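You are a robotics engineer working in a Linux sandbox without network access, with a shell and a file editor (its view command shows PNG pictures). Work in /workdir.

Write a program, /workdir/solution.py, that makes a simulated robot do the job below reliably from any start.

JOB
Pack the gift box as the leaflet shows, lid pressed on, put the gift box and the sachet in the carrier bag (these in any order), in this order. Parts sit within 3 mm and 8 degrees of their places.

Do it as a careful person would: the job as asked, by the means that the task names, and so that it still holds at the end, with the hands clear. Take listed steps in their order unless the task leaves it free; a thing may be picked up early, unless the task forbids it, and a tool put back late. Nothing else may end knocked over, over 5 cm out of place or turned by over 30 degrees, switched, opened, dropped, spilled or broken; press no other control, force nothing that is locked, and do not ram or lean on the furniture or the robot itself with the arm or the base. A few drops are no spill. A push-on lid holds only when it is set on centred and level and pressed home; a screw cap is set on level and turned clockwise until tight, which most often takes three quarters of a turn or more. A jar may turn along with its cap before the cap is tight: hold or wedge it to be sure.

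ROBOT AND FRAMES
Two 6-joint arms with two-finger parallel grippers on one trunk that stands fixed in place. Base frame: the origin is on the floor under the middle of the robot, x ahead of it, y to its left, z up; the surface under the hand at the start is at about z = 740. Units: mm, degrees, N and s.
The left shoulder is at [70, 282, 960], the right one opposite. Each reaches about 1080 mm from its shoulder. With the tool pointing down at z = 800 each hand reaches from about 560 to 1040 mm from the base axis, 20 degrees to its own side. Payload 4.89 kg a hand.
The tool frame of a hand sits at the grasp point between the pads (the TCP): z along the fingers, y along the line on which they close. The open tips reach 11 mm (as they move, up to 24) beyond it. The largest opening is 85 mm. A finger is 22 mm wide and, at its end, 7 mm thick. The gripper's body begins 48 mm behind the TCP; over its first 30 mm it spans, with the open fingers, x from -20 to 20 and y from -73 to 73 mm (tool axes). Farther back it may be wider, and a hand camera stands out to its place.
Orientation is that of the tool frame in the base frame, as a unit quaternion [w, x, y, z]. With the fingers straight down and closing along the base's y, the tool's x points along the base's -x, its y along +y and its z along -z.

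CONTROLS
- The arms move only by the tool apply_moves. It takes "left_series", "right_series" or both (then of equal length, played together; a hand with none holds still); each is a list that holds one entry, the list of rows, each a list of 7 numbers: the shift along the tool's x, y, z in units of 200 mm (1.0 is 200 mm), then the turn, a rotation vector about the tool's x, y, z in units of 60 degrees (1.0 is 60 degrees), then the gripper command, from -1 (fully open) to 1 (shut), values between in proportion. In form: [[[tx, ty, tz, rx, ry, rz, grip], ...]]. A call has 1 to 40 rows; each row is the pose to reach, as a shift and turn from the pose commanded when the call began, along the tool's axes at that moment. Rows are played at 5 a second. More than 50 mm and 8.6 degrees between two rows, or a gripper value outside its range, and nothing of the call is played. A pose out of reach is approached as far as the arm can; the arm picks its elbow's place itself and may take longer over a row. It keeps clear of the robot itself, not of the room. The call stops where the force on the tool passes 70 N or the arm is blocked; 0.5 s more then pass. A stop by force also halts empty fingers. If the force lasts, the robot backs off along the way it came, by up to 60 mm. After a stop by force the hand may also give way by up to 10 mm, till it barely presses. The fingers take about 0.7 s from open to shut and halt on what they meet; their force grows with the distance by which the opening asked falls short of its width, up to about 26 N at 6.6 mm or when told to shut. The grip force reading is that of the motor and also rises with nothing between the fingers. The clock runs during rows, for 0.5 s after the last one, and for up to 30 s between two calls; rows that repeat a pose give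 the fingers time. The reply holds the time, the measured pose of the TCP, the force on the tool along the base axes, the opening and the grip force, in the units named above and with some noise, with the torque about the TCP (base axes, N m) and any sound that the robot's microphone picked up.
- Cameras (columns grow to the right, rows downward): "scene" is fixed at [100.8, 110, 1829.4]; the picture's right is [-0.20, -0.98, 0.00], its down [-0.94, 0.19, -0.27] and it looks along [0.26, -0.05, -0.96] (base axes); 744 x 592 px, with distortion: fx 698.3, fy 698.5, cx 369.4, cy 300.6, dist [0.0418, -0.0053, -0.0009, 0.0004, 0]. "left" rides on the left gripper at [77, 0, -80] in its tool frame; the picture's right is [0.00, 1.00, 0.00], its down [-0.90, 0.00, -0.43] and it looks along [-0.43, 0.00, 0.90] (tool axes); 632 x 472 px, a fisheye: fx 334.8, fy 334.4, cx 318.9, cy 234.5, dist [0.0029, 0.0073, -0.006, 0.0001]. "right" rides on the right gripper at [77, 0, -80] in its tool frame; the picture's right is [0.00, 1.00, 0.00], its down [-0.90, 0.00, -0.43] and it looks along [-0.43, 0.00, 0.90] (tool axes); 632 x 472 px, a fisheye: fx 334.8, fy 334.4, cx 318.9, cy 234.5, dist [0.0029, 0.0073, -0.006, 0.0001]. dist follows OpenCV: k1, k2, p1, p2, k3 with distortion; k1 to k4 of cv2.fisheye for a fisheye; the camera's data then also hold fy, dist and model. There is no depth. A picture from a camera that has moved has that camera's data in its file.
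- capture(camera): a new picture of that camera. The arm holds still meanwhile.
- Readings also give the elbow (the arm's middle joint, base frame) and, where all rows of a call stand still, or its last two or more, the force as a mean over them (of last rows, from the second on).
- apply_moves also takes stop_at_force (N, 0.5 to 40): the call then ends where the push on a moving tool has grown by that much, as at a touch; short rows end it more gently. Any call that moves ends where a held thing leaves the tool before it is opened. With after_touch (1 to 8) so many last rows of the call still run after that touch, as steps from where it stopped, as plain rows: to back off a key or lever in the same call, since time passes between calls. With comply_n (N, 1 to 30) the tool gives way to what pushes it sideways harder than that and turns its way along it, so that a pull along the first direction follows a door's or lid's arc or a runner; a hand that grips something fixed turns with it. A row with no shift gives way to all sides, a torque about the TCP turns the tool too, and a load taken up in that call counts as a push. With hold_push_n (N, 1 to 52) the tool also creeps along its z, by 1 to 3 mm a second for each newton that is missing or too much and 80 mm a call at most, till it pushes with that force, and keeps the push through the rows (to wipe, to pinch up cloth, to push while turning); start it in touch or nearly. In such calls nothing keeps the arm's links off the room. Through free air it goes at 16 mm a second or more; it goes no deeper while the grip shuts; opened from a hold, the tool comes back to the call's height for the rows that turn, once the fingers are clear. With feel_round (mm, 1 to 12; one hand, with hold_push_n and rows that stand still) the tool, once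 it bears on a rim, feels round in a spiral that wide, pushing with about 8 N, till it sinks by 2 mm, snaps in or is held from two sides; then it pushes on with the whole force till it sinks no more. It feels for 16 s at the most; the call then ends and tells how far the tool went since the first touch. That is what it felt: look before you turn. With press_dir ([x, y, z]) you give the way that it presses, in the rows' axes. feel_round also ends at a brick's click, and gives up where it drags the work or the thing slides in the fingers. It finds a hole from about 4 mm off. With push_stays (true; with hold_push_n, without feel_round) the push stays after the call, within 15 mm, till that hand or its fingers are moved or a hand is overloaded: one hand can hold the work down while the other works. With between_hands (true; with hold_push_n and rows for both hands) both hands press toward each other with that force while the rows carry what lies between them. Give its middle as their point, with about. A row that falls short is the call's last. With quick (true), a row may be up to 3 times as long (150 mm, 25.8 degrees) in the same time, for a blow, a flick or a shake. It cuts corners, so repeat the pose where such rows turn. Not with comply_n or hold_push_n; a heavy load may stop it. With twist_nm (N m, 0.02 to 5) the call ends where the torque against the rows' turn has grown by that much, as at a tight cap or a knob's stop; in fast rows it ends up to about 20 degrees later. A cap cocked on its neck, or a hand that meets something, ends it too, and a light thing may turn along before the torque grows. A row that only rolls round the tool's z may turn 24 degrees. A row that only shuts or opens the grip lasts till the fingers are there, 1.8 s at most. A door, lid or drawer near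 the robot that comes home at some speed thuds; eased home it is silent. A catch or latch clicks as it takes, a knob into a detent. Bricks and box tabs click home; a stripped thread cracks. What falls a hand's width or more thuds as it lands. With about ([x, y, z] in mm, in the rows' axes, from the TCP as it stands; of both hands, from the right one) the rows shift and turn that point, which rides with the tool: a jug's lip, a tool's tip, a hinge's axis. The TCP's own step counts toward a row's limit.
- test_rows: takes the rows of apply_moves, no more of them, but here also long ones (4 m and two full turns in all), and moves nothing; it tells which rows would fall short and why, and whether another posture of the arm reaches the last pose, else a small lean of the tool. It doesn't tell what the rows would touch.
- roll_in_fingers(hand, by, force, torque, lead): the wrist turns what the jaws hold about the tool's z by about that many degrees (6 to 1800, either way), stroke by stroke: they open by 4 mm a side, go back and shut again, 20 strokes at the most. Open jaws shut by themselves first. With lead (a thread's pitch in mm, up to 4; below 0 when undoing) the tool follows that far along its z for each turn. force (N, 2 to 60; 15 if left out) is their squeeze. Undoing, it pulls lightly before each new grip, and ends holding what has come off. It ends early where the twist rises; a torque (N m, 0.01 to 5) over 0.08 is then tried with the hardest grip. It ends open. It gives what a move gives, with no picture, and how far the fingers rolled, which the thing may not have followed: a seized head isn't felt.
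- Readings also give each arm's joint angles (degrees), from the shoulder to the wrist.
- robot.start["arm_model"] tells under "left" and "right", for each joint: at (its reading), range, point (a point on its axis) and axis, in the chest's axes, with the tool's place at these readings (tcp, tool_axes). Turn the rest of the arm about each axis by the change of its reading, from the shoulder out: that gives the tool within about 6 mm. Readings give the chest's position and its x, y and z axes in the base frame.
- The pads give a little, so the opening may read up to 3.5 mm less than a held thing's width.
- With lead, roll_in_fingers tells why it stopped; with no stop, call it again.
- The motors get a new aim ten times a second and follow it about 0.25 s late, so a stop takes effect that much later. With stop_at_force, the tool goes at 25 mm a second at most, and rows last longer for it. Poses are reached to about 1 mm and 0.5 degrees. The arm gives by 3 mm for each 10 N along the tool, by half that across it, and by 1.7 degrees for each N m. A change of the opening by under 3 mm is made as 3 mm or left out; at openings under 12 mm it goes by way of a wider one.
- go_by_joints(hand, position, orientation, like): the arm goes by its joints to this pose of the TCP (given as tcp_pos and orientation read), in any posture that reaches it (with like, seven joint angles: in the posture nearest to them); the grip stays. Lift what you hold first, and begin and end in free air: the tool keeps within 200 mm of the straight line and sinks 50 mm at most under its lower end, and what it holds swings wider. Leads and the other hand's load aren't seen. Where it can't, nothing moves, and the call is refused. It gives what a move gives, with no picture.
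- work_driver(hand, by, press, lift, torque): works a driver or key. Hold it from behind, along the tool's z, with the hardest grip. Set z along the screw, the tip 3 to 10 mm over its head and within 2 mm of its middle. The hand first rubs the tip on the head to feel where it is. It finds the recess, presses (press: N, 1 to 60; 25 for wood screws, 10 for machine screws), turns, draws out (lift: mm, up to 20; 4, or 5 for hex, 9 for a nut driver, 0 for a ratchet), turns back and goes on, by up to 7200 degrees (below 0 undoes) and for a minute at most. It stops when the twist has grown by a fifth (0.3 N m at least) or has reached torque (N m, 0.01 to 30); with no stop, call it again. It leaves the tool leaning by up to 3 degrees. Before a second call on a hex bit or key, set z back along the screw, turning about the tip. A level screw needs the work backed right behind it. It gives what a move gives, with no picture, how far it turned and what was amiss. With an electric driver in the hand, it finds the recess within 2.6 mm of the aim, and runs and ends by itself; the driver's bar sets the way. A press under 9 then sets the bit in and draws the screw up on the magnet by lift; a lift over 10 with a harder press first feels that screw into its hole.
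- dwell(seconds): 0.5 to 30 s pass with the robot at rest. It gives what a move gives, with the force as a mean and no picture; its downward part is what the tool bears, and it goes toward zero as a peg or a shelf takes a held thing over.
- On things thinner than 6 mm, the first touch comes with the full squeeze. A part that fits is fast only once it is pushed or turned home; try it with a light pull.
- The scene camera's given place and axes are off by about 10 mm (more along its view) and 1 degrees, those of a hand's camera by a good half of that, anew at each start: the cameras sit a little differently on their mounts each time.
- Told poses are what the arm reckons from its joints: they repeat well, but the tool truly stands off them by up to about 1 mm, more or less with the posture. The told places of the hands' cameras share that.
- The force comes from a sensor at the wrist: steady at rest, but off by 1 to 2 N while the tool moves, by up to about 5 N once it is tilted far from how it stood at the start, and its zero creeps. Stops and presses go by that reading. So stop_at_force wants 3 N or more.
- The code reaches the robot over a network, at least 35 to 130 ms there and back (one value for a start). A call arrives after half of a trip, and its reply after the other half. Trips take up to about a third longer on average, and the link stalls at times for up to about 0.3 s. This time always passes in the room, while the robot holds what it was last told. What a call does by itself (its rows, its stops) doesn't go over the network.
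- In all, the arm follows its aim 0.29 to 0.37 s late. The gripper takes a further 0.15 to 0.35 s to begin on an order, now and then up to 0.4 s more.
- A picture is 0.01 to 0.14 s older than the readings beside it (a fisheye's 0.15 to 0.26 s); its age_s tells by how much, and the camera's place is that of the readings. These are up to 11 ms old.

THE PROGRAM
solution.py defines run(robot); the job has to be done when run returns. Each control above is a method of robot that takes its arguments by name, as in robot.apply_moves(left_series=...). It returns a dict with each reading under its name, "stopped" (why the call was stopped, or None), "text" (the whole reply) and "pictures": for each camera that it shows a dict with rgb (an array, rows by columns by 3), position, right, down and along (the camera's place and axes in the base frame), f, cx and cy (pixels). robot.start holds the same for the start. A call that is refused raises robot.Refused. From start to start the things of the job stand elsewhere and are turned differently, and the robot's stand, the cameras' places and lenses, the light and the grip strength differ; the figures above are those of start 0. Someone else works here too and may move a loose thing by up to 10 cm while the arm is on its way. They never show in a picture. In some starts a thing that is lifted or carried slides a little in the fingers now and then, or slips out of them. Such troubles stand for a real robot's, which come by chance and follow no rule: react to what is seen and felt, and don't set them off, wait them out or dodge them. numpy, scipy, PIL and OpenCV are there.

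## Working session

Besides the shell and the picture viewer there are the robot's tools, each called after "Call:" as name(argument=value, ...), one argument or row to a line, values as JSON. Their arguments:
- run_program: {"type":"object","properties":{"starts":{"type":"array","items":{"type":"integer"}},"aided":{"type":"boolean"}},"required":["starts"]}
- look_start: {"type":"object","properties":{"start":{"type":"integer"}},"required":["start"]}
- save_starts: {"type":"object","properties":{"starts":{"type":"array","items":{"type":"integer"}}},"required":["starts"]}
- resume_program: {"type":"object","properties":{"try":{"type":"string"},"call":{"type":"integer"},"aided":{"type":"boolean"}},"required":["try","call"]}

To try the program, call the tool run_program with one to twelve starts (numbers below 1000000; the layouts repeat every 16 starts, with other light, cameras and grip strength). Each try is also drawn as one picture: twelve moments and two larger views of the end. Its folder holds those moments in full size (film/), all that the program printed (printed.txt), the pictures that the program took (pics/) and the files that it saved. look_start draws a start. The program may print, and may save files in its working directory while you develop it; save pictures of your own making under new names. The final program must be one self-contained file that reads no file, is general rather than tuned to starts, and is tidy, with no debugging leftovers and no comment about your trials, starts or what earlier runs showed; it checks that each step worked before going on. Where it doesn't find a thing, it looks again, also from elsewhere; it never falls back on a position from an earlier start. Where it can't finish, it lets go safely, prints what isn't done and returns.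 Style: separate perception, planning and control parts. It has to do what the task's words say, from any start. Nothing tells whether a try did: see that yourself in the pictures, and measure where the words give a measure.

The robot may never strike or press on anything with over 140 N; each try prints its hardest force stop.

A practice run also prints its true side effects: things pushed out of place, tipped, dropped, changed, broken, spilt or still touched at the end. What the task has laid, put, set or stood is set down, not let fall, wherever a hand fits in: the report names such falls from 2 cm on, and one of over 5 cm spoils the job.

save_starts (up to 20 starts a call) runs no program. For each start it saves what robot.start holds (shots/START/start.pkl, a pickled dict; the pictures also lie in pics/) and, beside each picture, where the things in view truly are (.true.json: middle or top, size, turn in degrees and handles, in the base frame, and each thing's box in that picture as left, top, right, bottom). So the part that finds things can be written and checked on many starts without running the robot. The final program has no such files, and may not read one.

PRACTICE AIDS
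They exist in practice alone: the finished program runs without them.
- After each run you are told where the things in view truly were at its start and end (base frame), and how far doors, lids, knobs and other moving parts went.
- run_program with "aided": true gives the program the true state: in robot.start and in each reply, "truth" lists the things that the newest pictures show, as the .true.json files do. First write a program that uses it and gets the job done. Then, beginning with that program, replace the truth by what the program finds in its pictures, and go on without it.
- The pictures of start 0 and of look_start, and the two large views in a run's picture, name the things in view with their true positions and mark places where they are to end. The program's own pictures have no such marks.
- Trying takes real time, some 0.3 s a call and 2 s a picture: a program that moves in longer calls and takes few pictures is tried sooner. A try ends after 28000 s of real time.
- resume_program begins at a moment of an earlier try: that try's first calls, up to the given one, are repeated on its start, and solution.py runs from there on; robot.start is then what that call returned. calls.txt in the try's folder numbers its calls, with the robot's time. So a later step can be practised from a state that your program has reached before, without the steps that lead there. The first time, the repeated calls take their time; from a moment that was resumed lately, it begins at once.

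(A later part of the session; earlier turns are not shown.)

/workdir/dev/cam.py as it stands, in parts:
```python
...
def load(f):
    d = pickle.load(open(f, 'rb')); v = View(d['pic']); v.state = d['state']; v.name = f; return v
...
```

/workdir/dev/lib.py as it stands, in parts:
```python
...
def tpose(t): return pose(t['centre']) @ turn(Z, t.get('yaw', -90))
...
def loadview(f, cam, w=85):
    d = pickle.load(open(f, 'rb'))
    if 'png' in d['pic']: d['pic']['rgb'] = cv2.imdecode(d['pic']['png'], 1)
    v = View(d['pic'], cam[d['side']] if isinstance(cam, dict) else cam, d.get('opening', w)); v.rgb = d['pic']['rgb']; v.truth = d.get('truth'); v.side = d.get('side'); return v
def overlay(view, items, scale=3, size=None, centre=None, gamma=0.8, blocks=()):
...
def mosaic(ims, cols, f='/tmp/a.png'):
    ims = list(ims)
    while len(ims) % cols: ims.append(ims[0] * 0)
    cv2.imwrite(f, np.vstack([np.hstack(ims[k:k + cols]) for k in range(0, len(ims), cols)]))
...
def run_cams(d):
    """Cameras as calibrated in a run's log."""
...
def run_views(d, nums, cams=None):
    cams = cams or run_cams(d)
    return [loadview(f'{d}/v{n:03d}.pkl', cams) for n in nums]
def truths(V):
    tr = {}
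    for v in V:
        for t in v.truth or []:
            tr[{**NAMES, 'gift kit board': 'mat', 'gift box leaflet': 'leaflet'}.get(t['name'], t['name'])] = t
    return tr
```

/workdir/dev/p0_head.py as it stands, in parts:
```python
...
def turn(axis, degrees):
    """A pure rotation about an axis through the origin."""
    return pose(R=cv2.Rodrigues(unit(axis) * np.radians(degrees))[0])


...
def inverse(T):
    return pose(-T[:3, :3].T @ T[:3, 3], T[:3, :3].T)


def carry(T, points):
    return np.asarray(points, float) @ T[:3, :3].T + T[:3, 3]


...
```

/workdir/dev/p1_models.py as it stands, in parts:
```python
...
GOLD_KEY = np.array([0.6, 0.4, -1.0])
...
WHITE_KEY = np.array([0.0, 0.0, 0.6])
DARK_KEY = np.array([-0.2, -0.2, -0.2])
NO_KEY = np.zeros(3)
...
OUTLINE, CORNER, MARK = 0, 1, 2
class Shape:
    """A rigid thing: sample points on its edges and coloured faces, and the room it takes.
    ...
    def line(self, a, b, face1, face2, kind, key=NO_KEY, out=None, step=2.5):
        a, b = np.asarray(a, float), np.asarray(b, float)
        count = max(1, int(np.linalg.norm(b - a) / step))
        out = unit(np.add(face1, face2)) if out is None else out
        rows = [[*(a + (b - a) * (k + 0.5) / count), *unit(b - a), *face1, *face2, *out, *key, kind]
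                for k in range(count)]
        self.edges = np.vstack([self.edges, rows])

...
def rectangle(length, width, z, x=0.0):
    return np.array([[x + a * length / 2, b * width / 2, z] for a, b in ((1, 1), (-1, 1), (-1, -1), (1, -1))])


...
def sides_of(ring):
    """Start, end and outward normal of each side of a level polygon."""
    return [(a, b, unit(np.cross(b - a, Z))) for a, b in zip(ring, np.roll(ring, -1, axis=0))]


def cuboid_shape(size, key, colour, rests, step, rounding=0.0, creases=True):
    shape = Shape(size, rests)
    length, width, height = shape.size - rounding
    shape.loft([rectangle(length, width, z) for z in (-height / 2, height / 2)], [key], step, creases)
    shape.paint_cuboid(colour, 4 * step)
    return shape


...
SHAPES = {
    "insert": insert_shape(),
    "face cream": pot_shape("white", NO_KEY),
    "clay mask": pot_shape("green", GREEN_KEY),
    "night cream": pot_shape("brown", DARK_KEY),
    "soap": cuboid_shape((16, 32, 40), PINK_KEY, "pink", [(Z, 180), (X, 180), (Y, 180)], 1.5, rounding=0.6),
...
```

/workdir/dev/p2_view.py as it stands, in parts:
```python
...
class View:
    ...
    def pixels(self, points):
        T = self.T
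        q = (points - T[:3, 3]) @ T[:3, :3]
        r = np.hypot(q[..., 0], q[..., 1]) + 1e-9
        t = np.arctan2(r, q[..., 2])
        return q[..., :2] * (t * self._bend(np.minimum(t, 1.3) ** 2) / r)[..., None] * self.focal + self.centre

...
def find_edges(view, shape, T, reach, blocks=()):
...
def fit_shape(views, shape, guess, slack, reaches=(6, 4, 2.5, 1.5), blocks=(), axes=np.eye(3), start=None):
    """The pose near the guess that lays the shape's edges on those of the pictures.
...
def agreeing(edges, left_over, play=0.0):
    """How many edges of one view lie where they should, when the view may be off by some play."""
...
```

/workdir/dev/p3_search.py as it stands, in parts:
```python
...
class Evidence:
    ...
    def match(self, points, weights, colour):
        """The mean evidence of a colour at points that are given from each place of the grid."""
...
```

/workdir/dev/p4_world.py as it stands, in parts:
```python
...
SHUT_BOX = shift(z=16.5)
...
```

Call:
run_program(
  starts=[0,2,4,5,9,10],
  aided=true,
)

```text
start 0: the program ran to its end; ended at 938 s after 566 calls; force stops 0; side effects: none; picture: runs/020_start0/film.png
truly, at the start (base frame, mm): gift box middle [488.0, 34.0, 755.0], turned -88.0 degrees; black box insert middle [408.0, 32.0, 758.0], turned -88.0 degrees; mini face cream pot middle [375.0, 288.0, 766.0], turned 140.0 degrees; mini clay mask pot middle [402.0, 352.0, 766.0], turned -93.0 degrees; mini night cream pot middle [313.0, 206.0, 766.0], turned 148.0 degrees; pink guest soap middle [529.0, 174.0, 766.0], turned -165.0 degrees; small thank-you tag middle [398.0, 176.0, 766.0], turned -88.0 degrees; gold box lid middle [297.0, -2.0, 767.0], turned -78.0 degrees; carrier bag middle [431.0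, -322.0, 802.0]; sachet middle [616.0, 324.0, 752.0], turned -113.0 degrees
truly, at the end (base frame, mm): gift box middle [432.0, -341.0, 749.0], turned -89.0 degrees; gold box lid middle [432.0, -341.0, 770.0], turned -89.0 degrees; carrier bag middle [433.0, -322.0, 802.0]; sachet middle [433.0, -228.0, 788.0], turned -179.0 degrees; red tape gun middle [440.0, 727.0, 769.0], turned 10.0 degrees
truly, parts that move: white carton right bottom flap turns from 90 (shut) to 0 (open) degrees: -0 at the start, -0 to -0 on the way, -0 at the end
Trying to pack the insert: what the hand held has slipped out.
Trying to pack the lid: what the hand held has slipped out.
Trying to put the box into the bag: what the hand held has slipped out.
Trying to put the sachet into the bag: the sachet is not where it was.
The job is done.

start 2: the program ran to its end; ended at 738 s after 428 calls; force stops 0; side effects: none; picture: runs/020_start2/film.png
truly, at the start (base frame, mm): gift box middle [613.0, -43.0, 755.0], turned -96.0 degrees; black box insert middle [511.0, 18.0, 758.0], turned -90.0 degrees; mini face cream pot middle [588.0, 379.0, 764.0], turned -148.0 degrees; mini clay mask pot middle [368.0, 152.0, 763.0], turned 99.0 degrees; mini night cream pot middle [438.0, 256.0, 766.0], turned 146.0 degrees; pink guest soap middle [387.0, 279.0, 766.0], turned -155.0 degrees; small thank-you tag middle [506.0, 163.0, 766.0], turned -90.0 degrees; gold box lid middle [428.0, 18.0, 767.0], turned -90.0 degrees; carrier bag middle [531.0, -322.0, 802.0]; sachet middle [620.0, 245.0, 794.0], turned 61.0 degrees; lip balm leaflet middle [739.0, 75.0, 1480.0], turned -90.0 degrees
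truly, at the end (base frame, mm): gold box lid middle [532.0, -342.0, 771.0], turned -90.0 degrees; carrier bag middle [533.0, -322.0, 802.0]; sachet middle [535.0, -229.0, 788.0], turned 0.0 degrees; red tape gun middle [540.0, 727.0, 769.0], turned 10.0 degrees
Trying to pack the insert: what the hand held has slipped out.
Trying to pack the lid: what the hand held has slipped out.
The job is done.

start 4: the program ran to its end; ended at 1557 s after 846 calls; force stops 0; side effects: none; picture: runs/020_start4/film.png
truly, at the start (base frame, mm): gift box middle [542.0, -48.0, 755.0], turned -90.0 degrees; black box insert middle [457.0, -72.0, 758.0], turned 82.0 degrees; mini face cream pot middle [323.0, 246.0, 763.0], turned 156.0 degrees; mini clay mask pot middle [554.0, 89.0, 766.0], turned 160.0 degrees; mini night cream pot middle [484.0, 159.0, 766.0], turned -98.0 degrees; pink guest soap middle [475.0, 44.0, 766.0], turned 117.0 degrees; small thank-you tag middle [457.0, 97.0, 766.0], turned -90.0 degrees; gold box lid middle [336.0, -126.0, 766.0], turned 82.0 degrees; carrier bag middle [481.0, -372.0, 802.0]; sachet middle [512.0, 254.0, 794.0], turned 148.0 degrees; lip balm leaflet middle [689.0, 25.0, 1480.0], turned -90.0 degrees; travel set leaflet middle [794.0, 25.0, 1480.0], turned -90.0 degrees
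truly, at the end (base frame, mm): gift box middle [545.0, -52.0, 755.0], turned -90.0 degrees; black box insert middle [545.0, -52.0, 762.0], turned 90.0 degrees; mini face cream pot middle [546.0, -119.0, 770.0], turned 144.0 degrees; mini clay mask pot middle [544.0, -76.0, 770.0], turned 157.0 degrees; mini night cream pot middle [544.0, -34.0, 770.0], turned -116.0 degrees; pink guest soap middle [544.0, 1.0, 770.0], turned 90.0 degrees; small thank-you tag middle [544.0, 24.0, 770.0], turned 1.0 degrees; gold box lid middle [421.0, -93.0, 767.0], turned 90.0 degrees; carrier bag middle [481.0, -372.0, 802.0]; sachet middle [512.0, 254.0, 794.0], turned 148.0 degrees; red tape gun middle [490.0, 677.0, 769.0], turned 10.0 degrees
truly, parts that move: white carton right bottom flap turns from 90 (shut) to 0 (open) degrees: -0 at the start, -0 to -0 on the way, -0 at the end; white carton back bottom flap turns from 90 (shut) to 0 (open) degrees: 0 at the start, 0 to 0 on the way, 0 at the end; white carton right wall turns from 90 (shut) to 0 (open) degrees: 2 at the start, 2 to 2 on the way, 2 at the end
Trying to pack the insert: what the hand held has slipped out.
Trying to pack the lid: what the hand held has slipped out.
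Trying to pack the lid: the lid does not go into its place.
Trying to pack the lid: the lid does not go into its place.
Trying to pack the lid: the lid does not go into its place.
Trying to pack the lid: the lid does not go into its place.
Trying to pack the lid: the lid does not go into its place.
Trying to pack the lid: the lid does not go into its place.
Trying to pack the lid: the lid does not go into its place.
Not done: pack the lid, press the lid on, put the box into the bag, put the sachet into the bag

start 5: the program ran to its end; ended at 773 s after 465 calls; force stops 0; side effects: none; picture: runs/020_start5/film.png
truly, at the start (base frame, mm): gift box middle [497.0, 5.0, 755.0], turned 81.0 degrees; black box insert middle [388.0, -39.0, 758.0], turned -93.0 degrees; mini face cream pot middle [334.0, 337.0, 760.0], turned -135.0 degrees; mini clay mask pot middle [518.0, 175.0, 766.0], turned 166.0 degrees; mini night cream pot middle [284.0, 253.0, 766.0], turned -40.0 degrees; pink guest soap middle [536.0, 300.0, 766.0], turned -108.0 degrees; small thank-you tag middle [390.0, 106.0, 766.0], turned -93.0 degrees; gold box lid middle [286.0, -127.0, 767.0], turned -95.0 degrees; carrier bag middle [431.0, -372.0, 802.0]; sachet middle [424.0, 297.0, 794.0], turned 152.0 degrees; lip balm leaflet middle [639.0, 25.0, 1480.0], turned -90.0 degrees; travel set leaflet middle [744.0, 25.0, 1480.0], turned -90.0 degrees
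truly, at the end (base frame, mm): gift box middle [464.0, -391.0, 749.0], turned 85.0 degrees; black box insert middle [465.0, -391.0, 756.0], turned -95.0 degrees; mini clay mask pot middle [468.0, -366.0, 764.0], turned 174.0 degrees; mini night cream pot middle [464.0, -409.0, 764.0], turned -67.0 degrees; pink guest soap middle [461.0, -444.0, 764.0], turned -96.0 degrees; small thank-you tag middle [458.0, -467.0, 764.0], turned 175.0 degrees; gold box lid middle [464.0, -391.0, 771.0], turned -95.0 degrees; carrier bag middle [435.0, -371.0, 802.0]; sachet middle [437.0, -274.0, 788.0], turned 179.0 degrees; red tape gun middle [440.0, 677.0, 769.0], turned 10.0 degrees; white carton back wall middle [421.0, 944.0, 751.0], turned to 178.0 degrees (shut 90.0, open 0.0)
truly, parts that move: white carton right bottom flap turns from 90 (shut) to 0 (open) degrees: -0 at the start, -0 to -0 on the way, -0 at the end; white carton back bottom flap turns from 90 (shut) to 0 (open) degrees: 0 at the start, 0 to 0 on the way, 0 at the end; white carton right wall turns from 90 (shut) to 0 (open) degrees: 2 at the start, 2 to 2 on the way, 2 at the end; white carton back wall turns from 90 (shut) to 0 (open) degrees: 178 at the start, 178 to 178 on the way, 178 at the end
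Trying to pack the lid: what the hand held has slipped out.
Trying to put the box into the bag: what the hand held has slipped out.
The job is done.

start 9: the program ran to its end; ended at 1656 s after 859 calls; force stops 0; side effects: none; picture: runs/020_start9/film.png
truly, at the start (base frame, mm): gift box middle [400.0, 122.0, 755.0], turned -178.0 degrees; black box insert middle [357.0, -16.0, 758.0], turned -95.0 degrees; mini face cream pot middle [389.0, 284.0, 766.0], turned -162.0 degrees; mini clay mask pot middle [259.0, 146.0, 766.0], turned 116.0 degrees; mini night cream pot middle [512.0, 357.0, 760.0], turned -75.0 degrees; pink guest soap middle [201.0, 301.0, 748.0], turned 85.0 degrees; small thank-you tag middle [350.0, 208.0, 766.0], turned -91.0 degrees; gold box lid middle [248.0, -1.0, 767.0], turned -91.0 degrees; carrier bag middle [381.0, -272.0, 802.0]; sachet middle [414.0, 383.0, 794.0], turned -33.0 degrees; lip balm leaflet middle [589.0, 125.0, 1480.0], turned -90.0 degrees; travel set leaflet middle [694.0, 125.0, 1480.0], turned -90.0 degrees; gift box leaflet middle [619.0, 67.0, 873.0], turned -90.0 degrees
truly, at the end (base frame, mm): gift box middle [404.0, 121.0, 755.0], turned -178.0 degrees; black box insert middle [404.0, 121.0, 762.0], turned 2.0 degrees; mini face cream pot middle [338.0, 118.0, 770.0], turned -171.0 degrees; mini clay mask pot middle [380.0, 119.0, 770.0], turned 109.0 degrees; mini night cream pot middle [423.0, 121.0, 770.0], turned -83.0 degrees; pink guest soap middle [458.0, 122.0, 770.0], turned -178.0 degrees; small thank-you tag middle [481.0, 124.0, 770.0], turned -88.0 degrees; gold box lid middle [330.0, -26.0, 767.0], turned -1.0 degrees; carrier bag middle [381.0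, -272.0, 802.0]; sachet middle [414.0, 383.0, 794.0], turned -33.0 degrees; red tape gun middle [390.0, 777.0, 769.0], turned 10.0 degrees
Trying to pack the insert: what the hand held has slipped out.
Trying to pack the lid: what the hand held has slipped out.
Trying to pack the lid: the lid does not go into its place.
Trying to pack the lid: the lid does not go into its place.
Trying to pack the lid: the lid does not go into its place.
Trying to pack the lid: the lid does not go into its place.
Trying to pack the lid: the lid does not go into its place.
Trying to pack the lid: the lid does not go into its place.
Trying to pack the lid: the lid does not go into its place.
Not done: pack the lid, press the lid on, put the box into the bag, put the sachet into the bag

start 10: the program ran to its end; ended at 1173 s after 679 calls; force stops 0; side effects: none; picture: runs/020_start10/film.png
truly, at the start (base frame, mm): gift box middle [571.0, -15.0, 755.0], turned -90.0 degrees; black box insert middle [450.0, 20.0, 758.0], turned 95.0 degrees; mini face cream pot middle [535.0, 150.0, 766.0], turned 97.0 degrees; mini clay mask pot middle [633.0, 229.0, 757.0], turned -93.0 degrees; mini night cream pot middle [528.0, 377.0, 763.0], turned -163.0 degrees; pink guest soap middle [488.0, 275.0, 766.0], turned 168.0 degrees; small thank-you tag middle [455.0, 156.0, 766.0], turned -91.0 degrees; gold box lid middle [374.0, 13.0, 767.0], turned -91.0 degrees; carrier bag middle [481.0, -322.0, 802.0]; sachet middle [365.0, 388.0, 787.0], turned 178.0 degrees; lip balm leaflet middle [689.0, 75.0, 1480.0], turned -90.0 degrees
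truly, at the end (base frame, mm): gold box lid middle [452.0, -313.0, 770.0], turned -92.0 degrees; carrier bag middle [485.0, -318.0, 802.0]; sachet middle [515.0, -241.0, 788.0], turned 57.0 degrees; red tape gun middle [490.0, 727.0, 769.0], turned 10.0 degrees
truly, parts that move: white carton right bottom flap turns from 90 (shut) to 0 (open) degrees: -0 at the start, -0 to -0 on the way, -0 at the end
Trying to pack the insert: what the hand held has slipped out.
Trying to pack the clay mask: the clay mask is not where it was.
Trying to pack the lid: what the hand held has slipped out.
Trying to put the box into the bag: what the hand held has slipped out.
Trying to put the sachet into the bag: there is no free way for the left hand.
Trying to put the sachet into the bag: what the hand held has slipped out.
The job is done.
```

```bash
cd /workdir; for s in 0 2 4 5 9 10; do echo "=== $s"; grep -E -A5 ">>> DROP" runs/020_start$s/log.txt | cut -c1-130 | grep -vE "^--|=====" ; done; grep -E "PECK|lid refit" runs/020_start4/log.txt | tail -50 | cut -c1-160 | head -30
```

```text
=== 0
>>> DROP insert row 12
#99 t153.0 right  [485.2, 37.7, 805.8] F [0.0, -0.2, 0.4] w 22.8 0.1  
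#100 t155.1 right  [485.2, 37.7, 805.9] F [-0.1, -0.2, 0.3] w 38.9 0.1  
#101 t157.1 right  [485.2, 37.7, 805.9] F [-0.1, -0.2, 0.3] w 0.0 21.3  
TROUBLE what the hand held has slipped out w101.pkl
>>> DROP lid row 7
TRUTH lid [297.0, -2.0, 791.0] -> [337.0, 11.0, 767.0] 0
#277 t424.4 right  [405.8, 22.1, 864.9] F [-0.5, 0.1, -0.2] w 74.1 0.0  
#278 t426.3 right  [405.7, 22.1, 865.0] F [-0.2, 0.3, 0.0] w 85.1 0.0  
#279 t428.3 right  [405.7, 22.1, 865.0] F [0.2, 0.1, 0.2] w 55.2 0.0  
#280 t430.0 right  [405.7, 22.1, 865.0] F [-0.1, 0.1, 0.2] w 52.0 0.2  
>>> DROP box row 10
TRUTH box [485.0, 36.0, 780.0] -> [381.0, -50.0, 755.0] 0
TRUTH insert [485.0, 36.0, 787.0] -> [380.0, -51.0, 762.0] 0
TRUTH face cream [483.0, 102.0, 795.0] -> [379.0, 16.0, 770.0] 0
TRUTH clay mask [484.0, 60.0, 795.0] -> [379.0, -26.0, 770.0] 0
TRUTH night cream [485.0, 17.0, 795.0] -> [380.0, -68.0, 770.0] 0
=== 2
>>> DROP insert row 13
#99 t162.3 right  [610.0, -40.5, 804.5] F [0.2, 0.5, 0.8] w 22.8 0.0  
#100 t164.3 right  [610.0, -40.5, 804.5] F [0.2, 0.4, 0.8] w 38.8 0.1  
#101 t166.5 right  [610.0, -40.5, 804.5] F [0.3, 0.3, 0.7] w 0.0 19.7  
TROUBLE what the hand held has slipped out w101.pkl
>>> DROP lid row 4
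#279 t458.2 right  [426.6, 7.6, 813.2] F [0.5, 0.6, 0.6] w 73.6 0.0  
#280 t460.2 right  [426.6, 7.6, 813.2] F [0.3, 0.6, 0.7] w 85.2 0.0  
#281 t462.4 right  [426.6, 7.6, 813.1] F [0.4, 0.5, 0.6] w 52.4 0.1  
#282 t463.6 right  [426.6, 7.6, 813.1] F [0.4, 0.7, 0.7] w 49.2 0.0  
#283 t465.6 right  [426.6, 7.6, 813.2] F [0.3, 0.6, 0.6] w 46.4 0.1  
=== 4
>>> DROP insert row 5
TRUTH insert [457.0, -72.0, 783.0] -> [457.0, -73.0, 758.0] 0
#97 t157.7 right  [466.7, -73.1, 851.6] F [-0.3, 0.1, -0.1] w 22.7 0.1  
#98 t159.6 right  [466.8, -73.1, 851.6] F [-0.6, 0.0, -0.2] w 38.7 0.1  
#99 t161.7 right  [466.8, -73.1, 851.6] F [-0.4, 0.0, -0.1] w 0.0 20.7  
TROUBLE what the hand held has slipped out w099.pkl
>>> DROP lid row 17
#326 t520.8 left  [503.5, -37.0, 848.2] F [0.4, 0.8, -0.2] w 73.6 0.1  
#327 t522.7 left  [503.4, -37.1, 848.2] F [0.0, 0.2, 0.0] w 85.1 0.1  
#328 t524.8 left  [503.4, -37.1, 848.2] F [0.1, 0.5, 0.0] w 52.5 0.0  
#329 t526.0 left  [503.4, -37.1, 848.2] F [0.0, 0.3, 0.2] w 49.3 0.0  
#330 t527.1 left  [503.4, -37.1, 848.2] F [0.0, 0.2, 0.1] w 46.4 0.0  
=== 5
>>> DROP lid row 8
TRUTH lid [286.0, -127.0, 792.0] -> [338.0, -72.0, 767.0] 0
#301 t501.1 right  [393.2, -21.5, 856.3] F [-0.4, -0.2, 0.4] w 73.9 0.0  
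#302 t503.0 right  [393.0, -21.5, 856.1] F [-0.5, -0.3, 0.6] w 85.3 0.1  
#303 t505.0 right  [393.0, -21.5, 856.1] F [-0.4, -0.3, 0.2] w 55.2 0.1  
#304 t506.7 right  [393.0, -21.6, 856.1] F [-0.4, -0.6, 0.4] w 52.1 0.0  
>>> DROP box row 37
#394 t655.1 right  [430.9, -389.7, 989.6] F [-0.2, 0.5, 1.0] w 74.3 0.1  ['heard: thud']
#395 t656.8 right  [431.1, -389.8, 989.4] F [0.0, 0.4, 0.7] w 85.3 0.1  
#396 t658.7 right  [431.1, -389.8, 989.4] F [0.0, 0.5, 1.0] w 54.4 0.0  
#397 t659.8 right  [431.1, -389.8, 989.4] F [0.0, 0.7, 0.9] w 51.2 0.1  
#398 t661.4 right  [431.1, -389.8, 989.4] F [-0.1, 0.6, 0.8] w 48.3 0.1  
=== 9
>>> DROP insert row 22
TRUTH insert [357.0, -15.0, 783.0] -> [400.0, 115.0, 775.0] 17
#97 t167.0 right  [399.8, 122.1, 854.4] F [-0.6, -0.4, 0.0] w 22.8 0.0  
#98 t168.9 right  [399.8, 122.1, 854.3] F [-0.3, -0.4, -0.3] w 38.9 0.1  
#99 t171.1 right  [399.8, 122.1, 854.3] F [-0.7, -0.2, -0.1] w 0.0 21.2  
TROUBLE what the hand held has slipped out w099.pkl
>>> DROP lid row 22
TRUTH lid [248.0, 0.0, 791.0] -> [388.0, 265.0, 767.0] 180
#345 t610.7 left  [390.1, 195.5, 866.9] F [-0.3, -1.1, -0.4] w 74.1 0.1  
#346 t612.6 left  [390.2, 195.5, 866.9] F [-0.4, -1.2, -0.4] w 84.9 0.0  
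#347 t614.6 left  [390.2, 195.5, 866.9] F [-0.4, -1.1, -0.3] w 54.7 0.0  
#348 t615.7 left  [390.2, 195.5, 866.9] F [-0.7, -0.8, 0.0] w 52.0 0.0  
=== 10
>>> DROP insert row 13
#99 t161.1 right  [572.8, -16.8, 805.6] F [0.7, -0.1, 1.1] w 22.1 0.0  
#100 t163.1 right  [572.8, -16.8, 805.6] F [0.6, -0.1, 1.1] w 38.0 0.1  
#101 t165.2 right  [572.8, -16.8, 805.7] F [0.7, -0.1, 1.0] w 0.0 19.4  
TROUBLE what the hand held has slipped out w101.pkl
>>> DROP lid row 21
#359 t610.4 left  [571.2, -4.4, 838.3] F [-0.7, -0.2, 0.7] w 73.9 0.1  
#360 t612.4 left  [571.2, -4.4, 838.3] F [-0.7, -0.3, 1.0] w 85.1 0.1  
#361 t614.5 left  [571.2, -4.4, 838.3] F [-0.9, -0.5, 0.6] w 55.1 0.0  
#362 t615.7 left  [571.2, -4.4, 838.3] F [-0.7, -0.1, 0.9] w 52.1 0.1  
#363 t616.8 left  [571.2, -4.4, 838.3] F [-0.5, -0.2, 0.8] w 49.2 0.2  
>>> DROP box row 13
TRUTH box [574.0, -16.0, 780.0] -> [396.0, -81.0, 755.0] 0
TRUTH insert [574.0, -17.0, 787.0] -> [397.0, -81.0, 762.0] 0
TRUTH face cream [573.0, -83.0, 795.0] -> [398.0, -147.0, 770.0] 0
TRUTH clay mask [573.0, -41.0, 795.0] -> [397.0, -105.0, 770.0] 0
TRUTH night cream [574.0, 1.0, 795.0] -> [396.0, -63.0, 770.0] 0
lid refit 6 [np.float64(0.79), np.float64(0.8)] 660 col 0.91 moved [-0.78 -0.55  0.16] err [-0.3  0.  -0.4] tilt 0.0
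lid refit 1 [np.float64(0.93), np.float64(0.91)] 216 col 1.02 moved [0.03 0.24 0.08] err [-0.3  0.2 -0.4] tilt 0.0
lid refit 2 [np.float64(0.82), np.float64(0.82)] 356 col 0.97 moved [-0.01  0.12  0.03] err [-0.3  0.4 -0.3] tilt 0.0
lid refit 3 [np.float64(0.73), np.float64(0.7)] 496 col 0.95 moved [ 0.11  0.12 -0.14] err [-0.2  0.5 -0.5] tilt 0.0
lid PECK 0 0 short 33.5
lid PECK felt round [ 2.08  0.61 33.33]
lid PECK 0 0 short 33.6
lid PECK felt round [-1.09  0.24 33.31]
lid PECK 0 0 short 33.7
lid PECK felt round [-0.27 -1.42 33.42]
lid refit 6 [np.float64(0.67), np.float64(0.65)] 687 col 0.90 moved [-0.47 -0.92  0.21] err [ 0.   0.6 -0.4] tilt 0.0
lid refit 1 [np.float64(0.94), np.float64(0.92)] 216 col 1.02 moved [ 0.21  0.77 -0.11] err [ 0.2  1.4 -0.5] tilt 0.0
lid refit 2 [np.float64(0.8), np.float64(0.79)] 356 col 0.98 moved [ 0.04 -0.13  0.01] err [ 0.3  1.3 -0.5] tilt 0.0
lid refit 3 [np.float64(0.72), np.float64(0.73)] 496 col 0.95 moved [ 0.08 -0.35 -0.08] err [ 0.3  0.9 -0.6] tilt 0.0
lid PECK 0 0 short 33.8
lid PECK felt round [ 0.84  0.86 33.51]
lid PECK 0 0 short 33.6
lid PECK felt round [ 0.61 -2.1  33.48]
lid PECK 0 0 short 33.7
lid PECK felt round [ 0.17 -0.26 33.49]
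lid refit 6 [np.float64(0.65), np.float64(0.63)] 759 col 0.89 moved [0.25 0.2  0.31] err [ 0.7  0.8 -0.3] tilt 0.0
lid refit 1 [np.float64(0.94), np.float64(0.93)] 216 col 1.02 moved [-0.19  0.14 -0.12] err [ 0.6  0.9 -0.4] tilt 0.0
lid refit 2 [np.float64(0.78), np.float64(0.78)] 356 col 0.97 moved [ 0.05 -0.1  -0.02] err [ 0.6  0.8 -0.4] tilt 0.0
lid refit 3 [np.float64(0.69), np.float64(0.7)] 496 col 0.95 moved [-0.03  0.01  0.07] err [ 0.6  0.8 -0.4] tilt 0.0
lid PECK 0 0 short 33.8
lid PECK felt round [ 1.08  0.79 33.51]
lid PECK 0 0 short 34.0
lid PECK felt round [ 0.28 -1.47 33.69]
lid PECK 0 0 short 33.7
lid PECK felt round [-0.01 -0.76 33.26]
```

View /workdir/runs/020_start4/film.png

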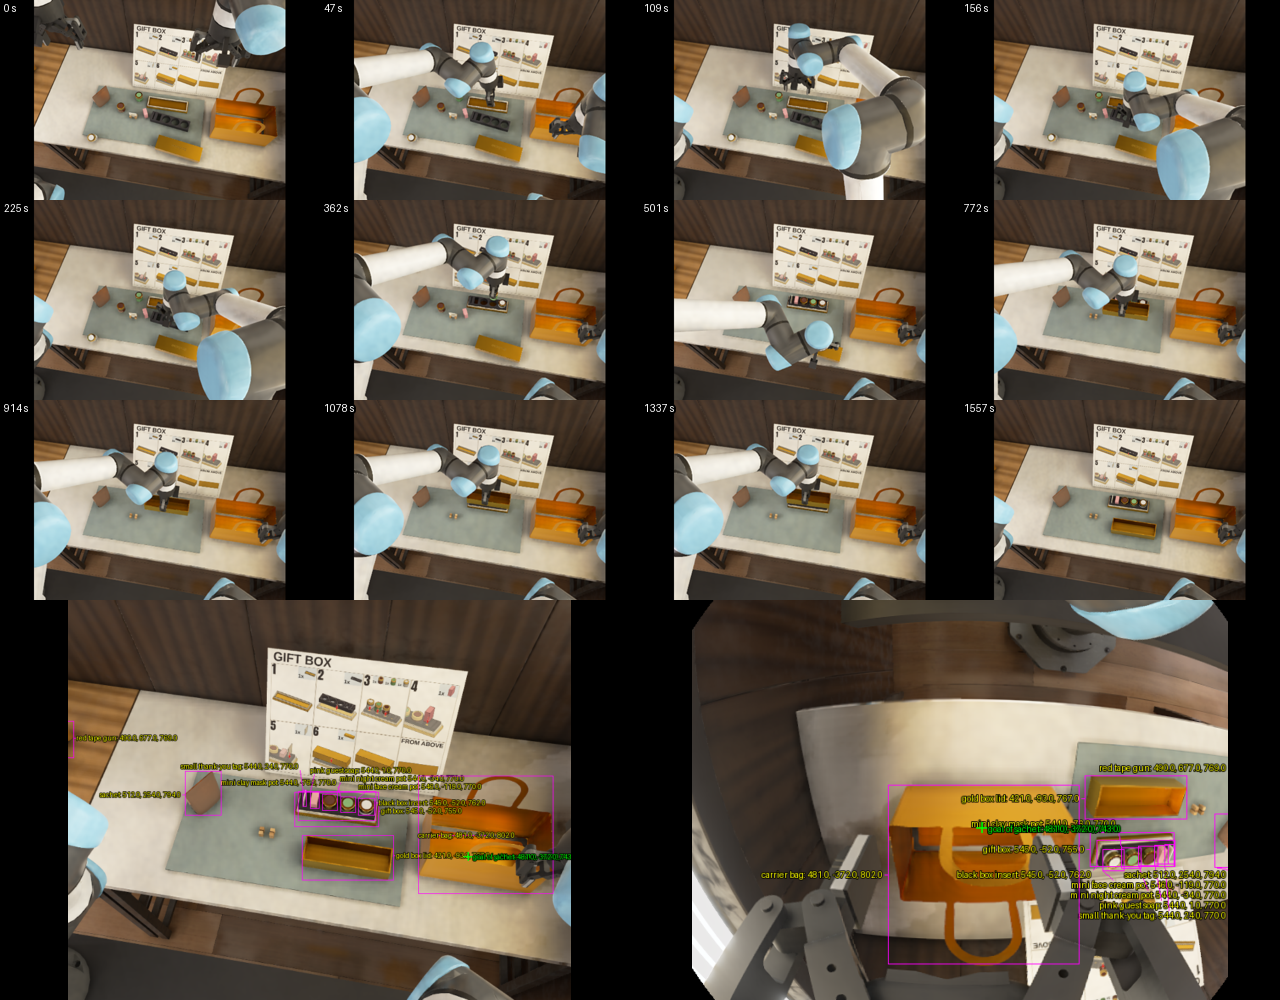

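```bash
cd /workdir; grep -nE "TROUBLE|lid refit|capture" runs/020_start4/log.txt | awk -F: '$1>400' | head -40 | cut -c1-150; grep -E -A45 ">>> DROP insert" runs/020_start9/log.txt | grep -E "refit|SEAT|transfers|lifted" | cut -c1-170
```

```text
401:#307 capture left
406:#312 capture left
407:lid refit 1 [np.float64(0.89), np.float64(0.58), np.float64(0.14)] 216 col 0.98 moved [-0.67  1.25 -0.41] err [ 0.   0.7 -0.2] tilt 6.2
411:#316 capture left
412:lid refit 2 [np.float64(0.75), np.float64(0.38), np.float64(0.18)] 356 col 0.92 moved [-0.08  0.    0.14] err [-0.   0.7 -0.1] tilt 6.2
415:#318 capture left
416:lid refit 3 [np.float64(0.73), np.float64(0.4), np.float64(0.19)] 496 col 0.87 moved [-0.09  0.04  0.19] err [-0.1  0.8  0.1] tilt 6.2
425:#325 capture left
435:TROUBLE what the hand held has slipped out w330.pkl
439:#334 capture left
441:#337 capture left
443:#340 capture left
445:#343 capture left
447:#346 capture left
449:#349 capture left
452:#353 capture left
454:#356 capture left
456:#359 capture left
460:lid refit 9 [np.float64(0.79), np.float64(0.79)] 1228 col 0.97 moved [ 0.03 -0.06 -0.25] err [ 0.2  0.6 -0.1] tilt 0.0
464:#364 capture left
465:lid refit 1 [np.float64(0.94), np.float64(0.93)] 216 col 1.02 moved [-0.3   0.24 -0.28] err [-0.1  0.8 -0.4] tilt 0.0
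469:#368 capture left
470:lid refit 2 [np.float64(0.78), np.float64(0.76)] 356 col 0.96 moved [-0.03  0.07  0.04] err [-0.1  0.9 -0.4] tilt 0.0
473:#370 capture left
474:lid refit 3 [np.float64(0.69), np.float64(0.67)] 496 col 0.94 moved [ 0.01 -0.1   0.01] err [-0.1  0.8 -0.3] tilt 0.0
482:#376 capture left
487:#378 capture left
499:#386 capture left
504:#388 capture left
516:#396 capture left
521:#398 capture left
532:TROUBLE the lid does not go into its place w403.pkl
537:#408 capture left
545:#415 capture left
547:#418 capture left
549:#421 capture left
551:#424 capture left
553:#427 capture left
555:#430 capture left
557:lid refit 6 [np.float64(0.8), np.float64(0.78)] 537 col 1.00 moved [-0.13 -0.61  0.21] err [ 0.4 -0.1 -0.4] tilt 0.0
insert SEAT [ 0.68 -0.26  0.81 -1.19 -0.99 -0.35] rise 2.8 s 0.24 1662 col 0.65
box refit 6 [np.float64(0.44), np.float64(0.44)] 918 col 0.31 moved [-0.6   0.07  0.03] err [ 1.5 -0.1 -0.1] tilt 0.0
lid refit 6 [np.float64(0.92), np.float64(0.91)] 818 col 1.01 moved [ 0.87 -0.5   0.21] err [ 1.2  0.4 -0.5] tilt 0.0
sachet refit 6 [np.float64(0.91), np.float64(0.88)] 165 col 0.93 moved [ 1.89  0.04 -0.05] err [ 1.9  0.7 -0.5] tilt 0.0
clay mask refit 6 [np.float64(0.77), np.float64(0.77)] 693 col 0.99 moved [ 1.07 -0.56 -0.09] err [ 1.2  0.2 -0. ] tilt 0.0
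night cream refit 6 [np.float64(0.79), np.float64(0.78)] 428 col 0.73 moved [2.06 0.16 0.04] err [ 2.9  0.6 -0.1] tilt 0.0
soap refit 6 [np.float64(0.72), np.float64(0.72)] 444 col 1.01 moved [ 1.48 -0.08  0.11] err [ 1.4  0.2 -0.3] tilt 90.0
face cream refit 6 [np.float64(0.77), np.float64(0.77)] 416 col 0.92 moved [ 1.63  0.09 -0.12] err [ 1.6  0.2 -0.1] tilt 0.0
tag refit 6 [np.float64(0.91), np.float64(0.91)] 421 col 1.01 moved [ 1.25 -1.08  0.08] err [ 1.5 -0.1  0.2] tilt 0.0
insert refit 6 [np.float64(0.74)] 1993 col 0.72 moved [ 0.01  0.   -0.  ] err [ 0.9 -0.7 -0.7] tilt 17.0
box refit 6 [np.float64(0.82), np.float64(0.81)] 409 col 0.62 moved [-0.54  0.07  0.03] err [ 1.6 -0.1 -0.1] tilt 0.0
insert transfers 4 [('right', 1.0, True), ('left', 1.2, True), ('left', 2.0, True), ('right', 2.6, True)]
insert refit 1 [np.float64(0.74)] 275 col 0.85 moved [-0.39 -0.03 -0.37] err [ 0.5 -0.7 -1.1] tilt 16.4
insert refit 2 [np.float64(0.76)] 681 col 0.69 moved [0.26 0.01 0.21] err [ 0.7 -0.7 -0.9] tilt 16.3
insert refit 3 [np.float64(0.74)] 1055 col 0.73 moved [0.06 0.07 0.43] err [ 0.8 -0.6 -0.4] tilt 16.6
```

```bash
cd /workdir; python3 - <<'E'
exec(open('/workdir/dev/lib.py').read())
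d='runs/020_start4'
V=run_views(d,[334,337,346,353,356,364,312,307])
tr=truths(V[:6]); print(tr['lid'])
sh=Shape((190,58,41),[(Z,180)])
sh=cuboid_shape((190, 58, 41), GOLD_KEY, "gold", [(Z, 180), (Y, 180)], 3.5, rounding=0.2)
for a,b,side in sides_of(rectangle(184,52,-20.5)):
    sh.line(a,b,-Z,-Z,MARK,NO_KEY,side,3.5)
T=tpose(tr['lid'])@turn(X,180)
f=fit_shape(V[:6],sh,T,[2,2,1,1,1,2]); print(f.support)
ims=[overlay(v,[(sh,f.T)],scale=2,size=(640,400)) for v in V[:6]]
mosaic(ims,2)
n0=len(SHAPES['lid'].edges)
for v in V[:6]:
    e=find_edges(v,sh,f.T,2.5); m=e.index>=n0
    P=carry(inverse(f.T),e.points[m]); 
    out=sh.edges[e.index[m],12:15]@f.T[:3,:3].T
    g=(e.gradient[m]*out).sum(1)
    print(m.sum(), (e.weight[m]>0.3).mean(), np.median((e.offset[m]/g)[e.weight[m]>0.3]))
E
```

```text
{'name': 'gold box lid', 'centre': [404.0, -42.0, 767.0], 'size': [190.0, 58.0, 41.0], 'yaw': 88.0, 'tilt': 180, 'foot_top_z': [746.0, 787.0]}
0.7652473437365962
132 1.0 0.18446774038009686
91 0.989010989010989 0.3223999542350098
132 1.0 0.03353216186068714
132 1.0 0.03538423426862744
100 1.0 0.054706122243033214
132 0.9772727272727273 0.126764330090525
```

View /tmp/a.png

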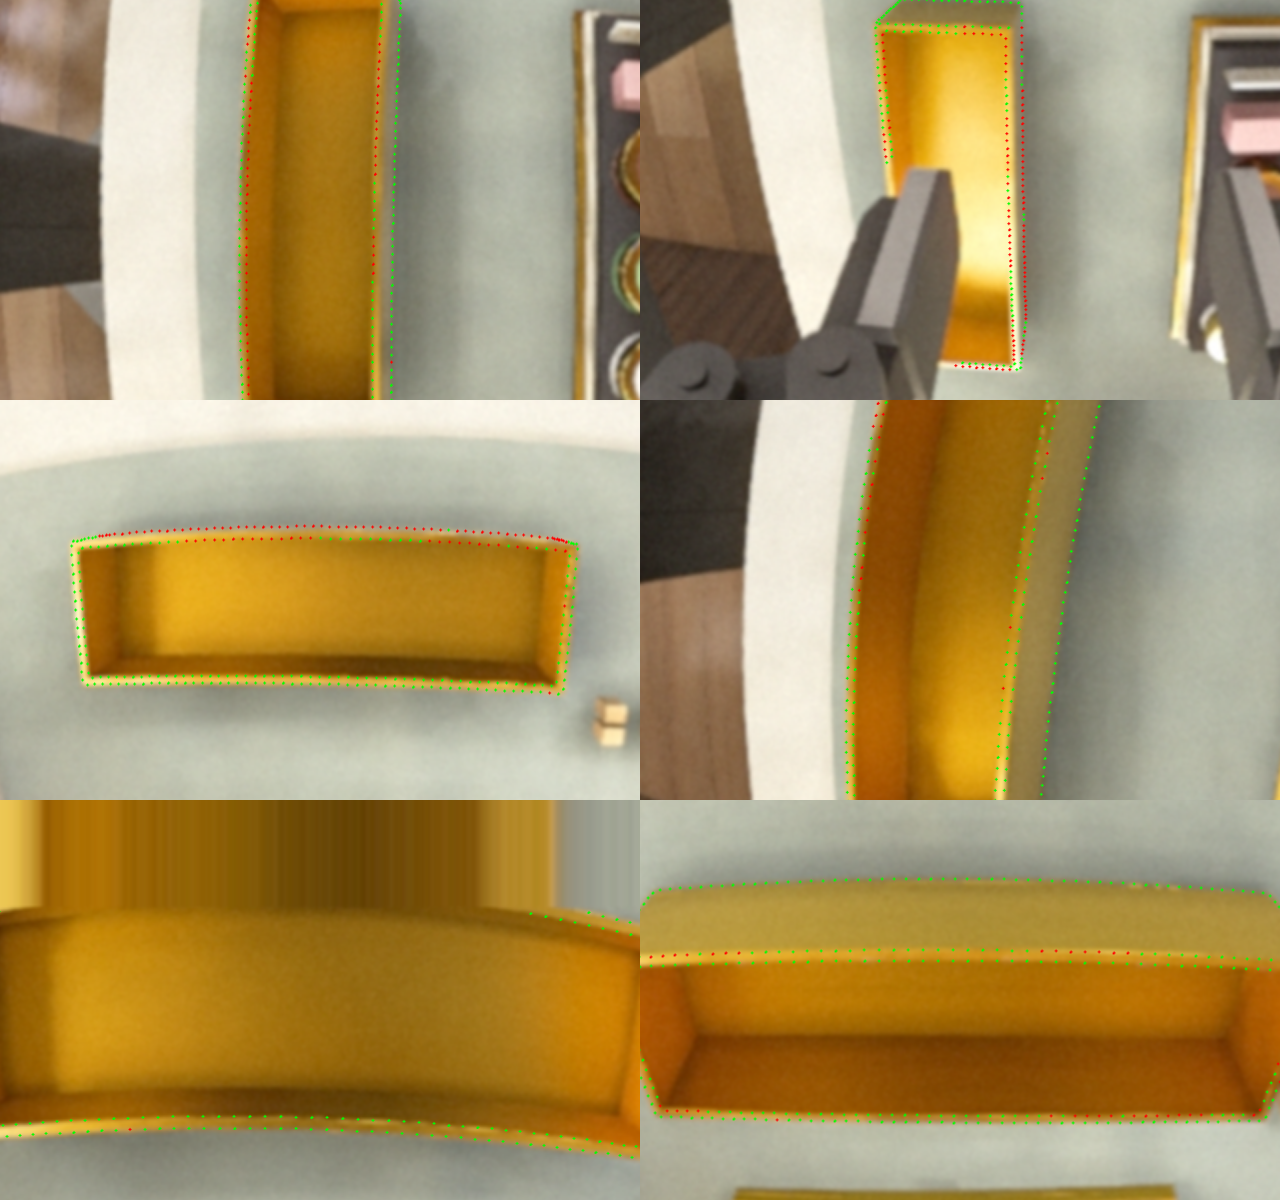

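```bash
cd /workdir; cat > /tmp/t1.py <<'E'
exec(open('/workdir/dev/lib.py').read())
import glob,re
def rimshape(key):
    sh=Shape((190,58,41),[(Z,180)])
    for a,b,side in sides_of(rectangle(184,52,-20.5)):
        sh.line(a,b,-Z,-Z,MARK,key,side,3.5)
    return sh
S=[rimshape(NO_KEY),rimshape(-WHITE_KEY), rimshape(DARK_KEY)]
for d in sorted(glob.glob('runs/019_start*')+glob.glob('runs/020_start*')):
    cams=run_cams(d); out=collections.defaultdict(list)
    for f in sorted(glob.glob(d+'/v*.pkl'))[14::2]:
        raw=pickle.load(open(f,'rb'))
        t=[t for t in raw['truth'] or [] if t['name']=='gold box lid']
        if not t or t[0]['centre'][2]>768 or t[0]['tilt'] not in (0,180) or t[0]['centre'][1]<-200: continue
        v=loadview(f,cams); T=tpose(t[0])
        fit=fit_shape([v],SHAPES['lid'],T,[2,2,0.5,0.2,0.2,1])
        if fit.count<60 or fit.support<0.5: continue
        r=[]
        for sh in S:
            e=find_edges(v,sh,fit.T@turn(X,180),2.0)
            r.append(agreeing(e,e.offset,0.5)/(len(e.index)+1))
        if len(e.index)>25: out[t[0]['tilt']].append(r)
    for k,r in out.items(): print(d,k,len(r),'min',np.min(r,0),'mean',np.mean(r,0),'max',np.max(r,0))
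E
python3 /tmp/t1.py
```

```text
runs/019_start1 0 23 min [0.01 0.   0.  ] mean [0.08 0.02 0.02] max [0.29 0.08 0.1 ]
runs/019_start13 0 16 min [0.01 0.   0.  ] mean [0.08 0.04 0.02] max [0.34 0.2  0.14]
runs/019_start14 0 17 min [0.02 0.   0.  ] mean [0.1  0.06 0.04] max [0.45 0.44 0.44]
runs/019_start15 0 22 min [0.03 0.   0.  ] mean [0.1  0.09 0.09] max [0.22 0.3  0.3 ]
runs/019_start3 0 13 min [0.04 0.   0.  ] mean [0.11 0.01 0.01] max [0.23 0.07 0.04]
runs/019_start6 0 26 min [0.02 0.   0.  ] mean [0.09 0.04 0.03] max [0.18 0.18 0.21]
runs/019_start7 0 19 min [0.01 0.   0.  ] mean [0.04 0.02 0.02] max [0.16 0.16 0.21]
runs/019_start8 0 24 min [0.01 0.   0.  ] mean [0.12 0.07 0.06] max [0.43 0.27 0.27]
runs/020_start0 0 23 min [0.01 0.   0.  ] mean [0.06 0.03 0.02] max [0.16 0.13 0.16]
runs/020_start10 0 23 min [0.01 0.   0.  ] mean [0.12 0.05 0.04] max [0.56 0.4  0.35]
runs/020_start2 0 22 min [0.01 0.   0.  ] mean [0.05 0.03 0.02] max [0.19 0.18 0.14]
runs/020_start4 180 33 min [0.33 0.3  0.27] mean [0.68 0.67 0.65] max [0.93 0.93 0.93]
runs/020_start5 0 19 min [0.01 0.   0.  ] mean [0.07 0.03 0.02] max [0.4  0.2  0.17]
runs/020_start9 0 17 min [0.01 0.   0.  ] mean [0.09 0.05 0.03] max [0.39 0.38 0.16]
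runs/020_start9 180 31 min [0.48 0.39 0.27] mean [0.81 0.75 0.72] max [0.95 0.95 0.95]
```

```bash
cd /workdir; python3 - <<'E'
exec(open('/workdir/dev/lib.py').read())
import re
ims=[]
for d in ['runs/020_start0','runs/020_start10']:
    L=open(d+'/log.txt').read().split('\n')
    k=[i for i,l in enumerate(L) if '>>> DROP box' in l][0]
    nums=[int(re.match(r'#(\d+)',l).group(1)) for l in L[k:] if 'capture' in l][:9]
    V=run_views(d,nums)
    tr=truths(V); T=tpose(tr['box'])@SHUT_BOX
    for v in [V[i] for i in (0,1,6,8)]:
        ims.append(overlay(v,[],scale=2,size=(640,400),centre=v.pixels(T[:3,3])))
mosaic(ims,2)
E
```

```text
(no output)
```

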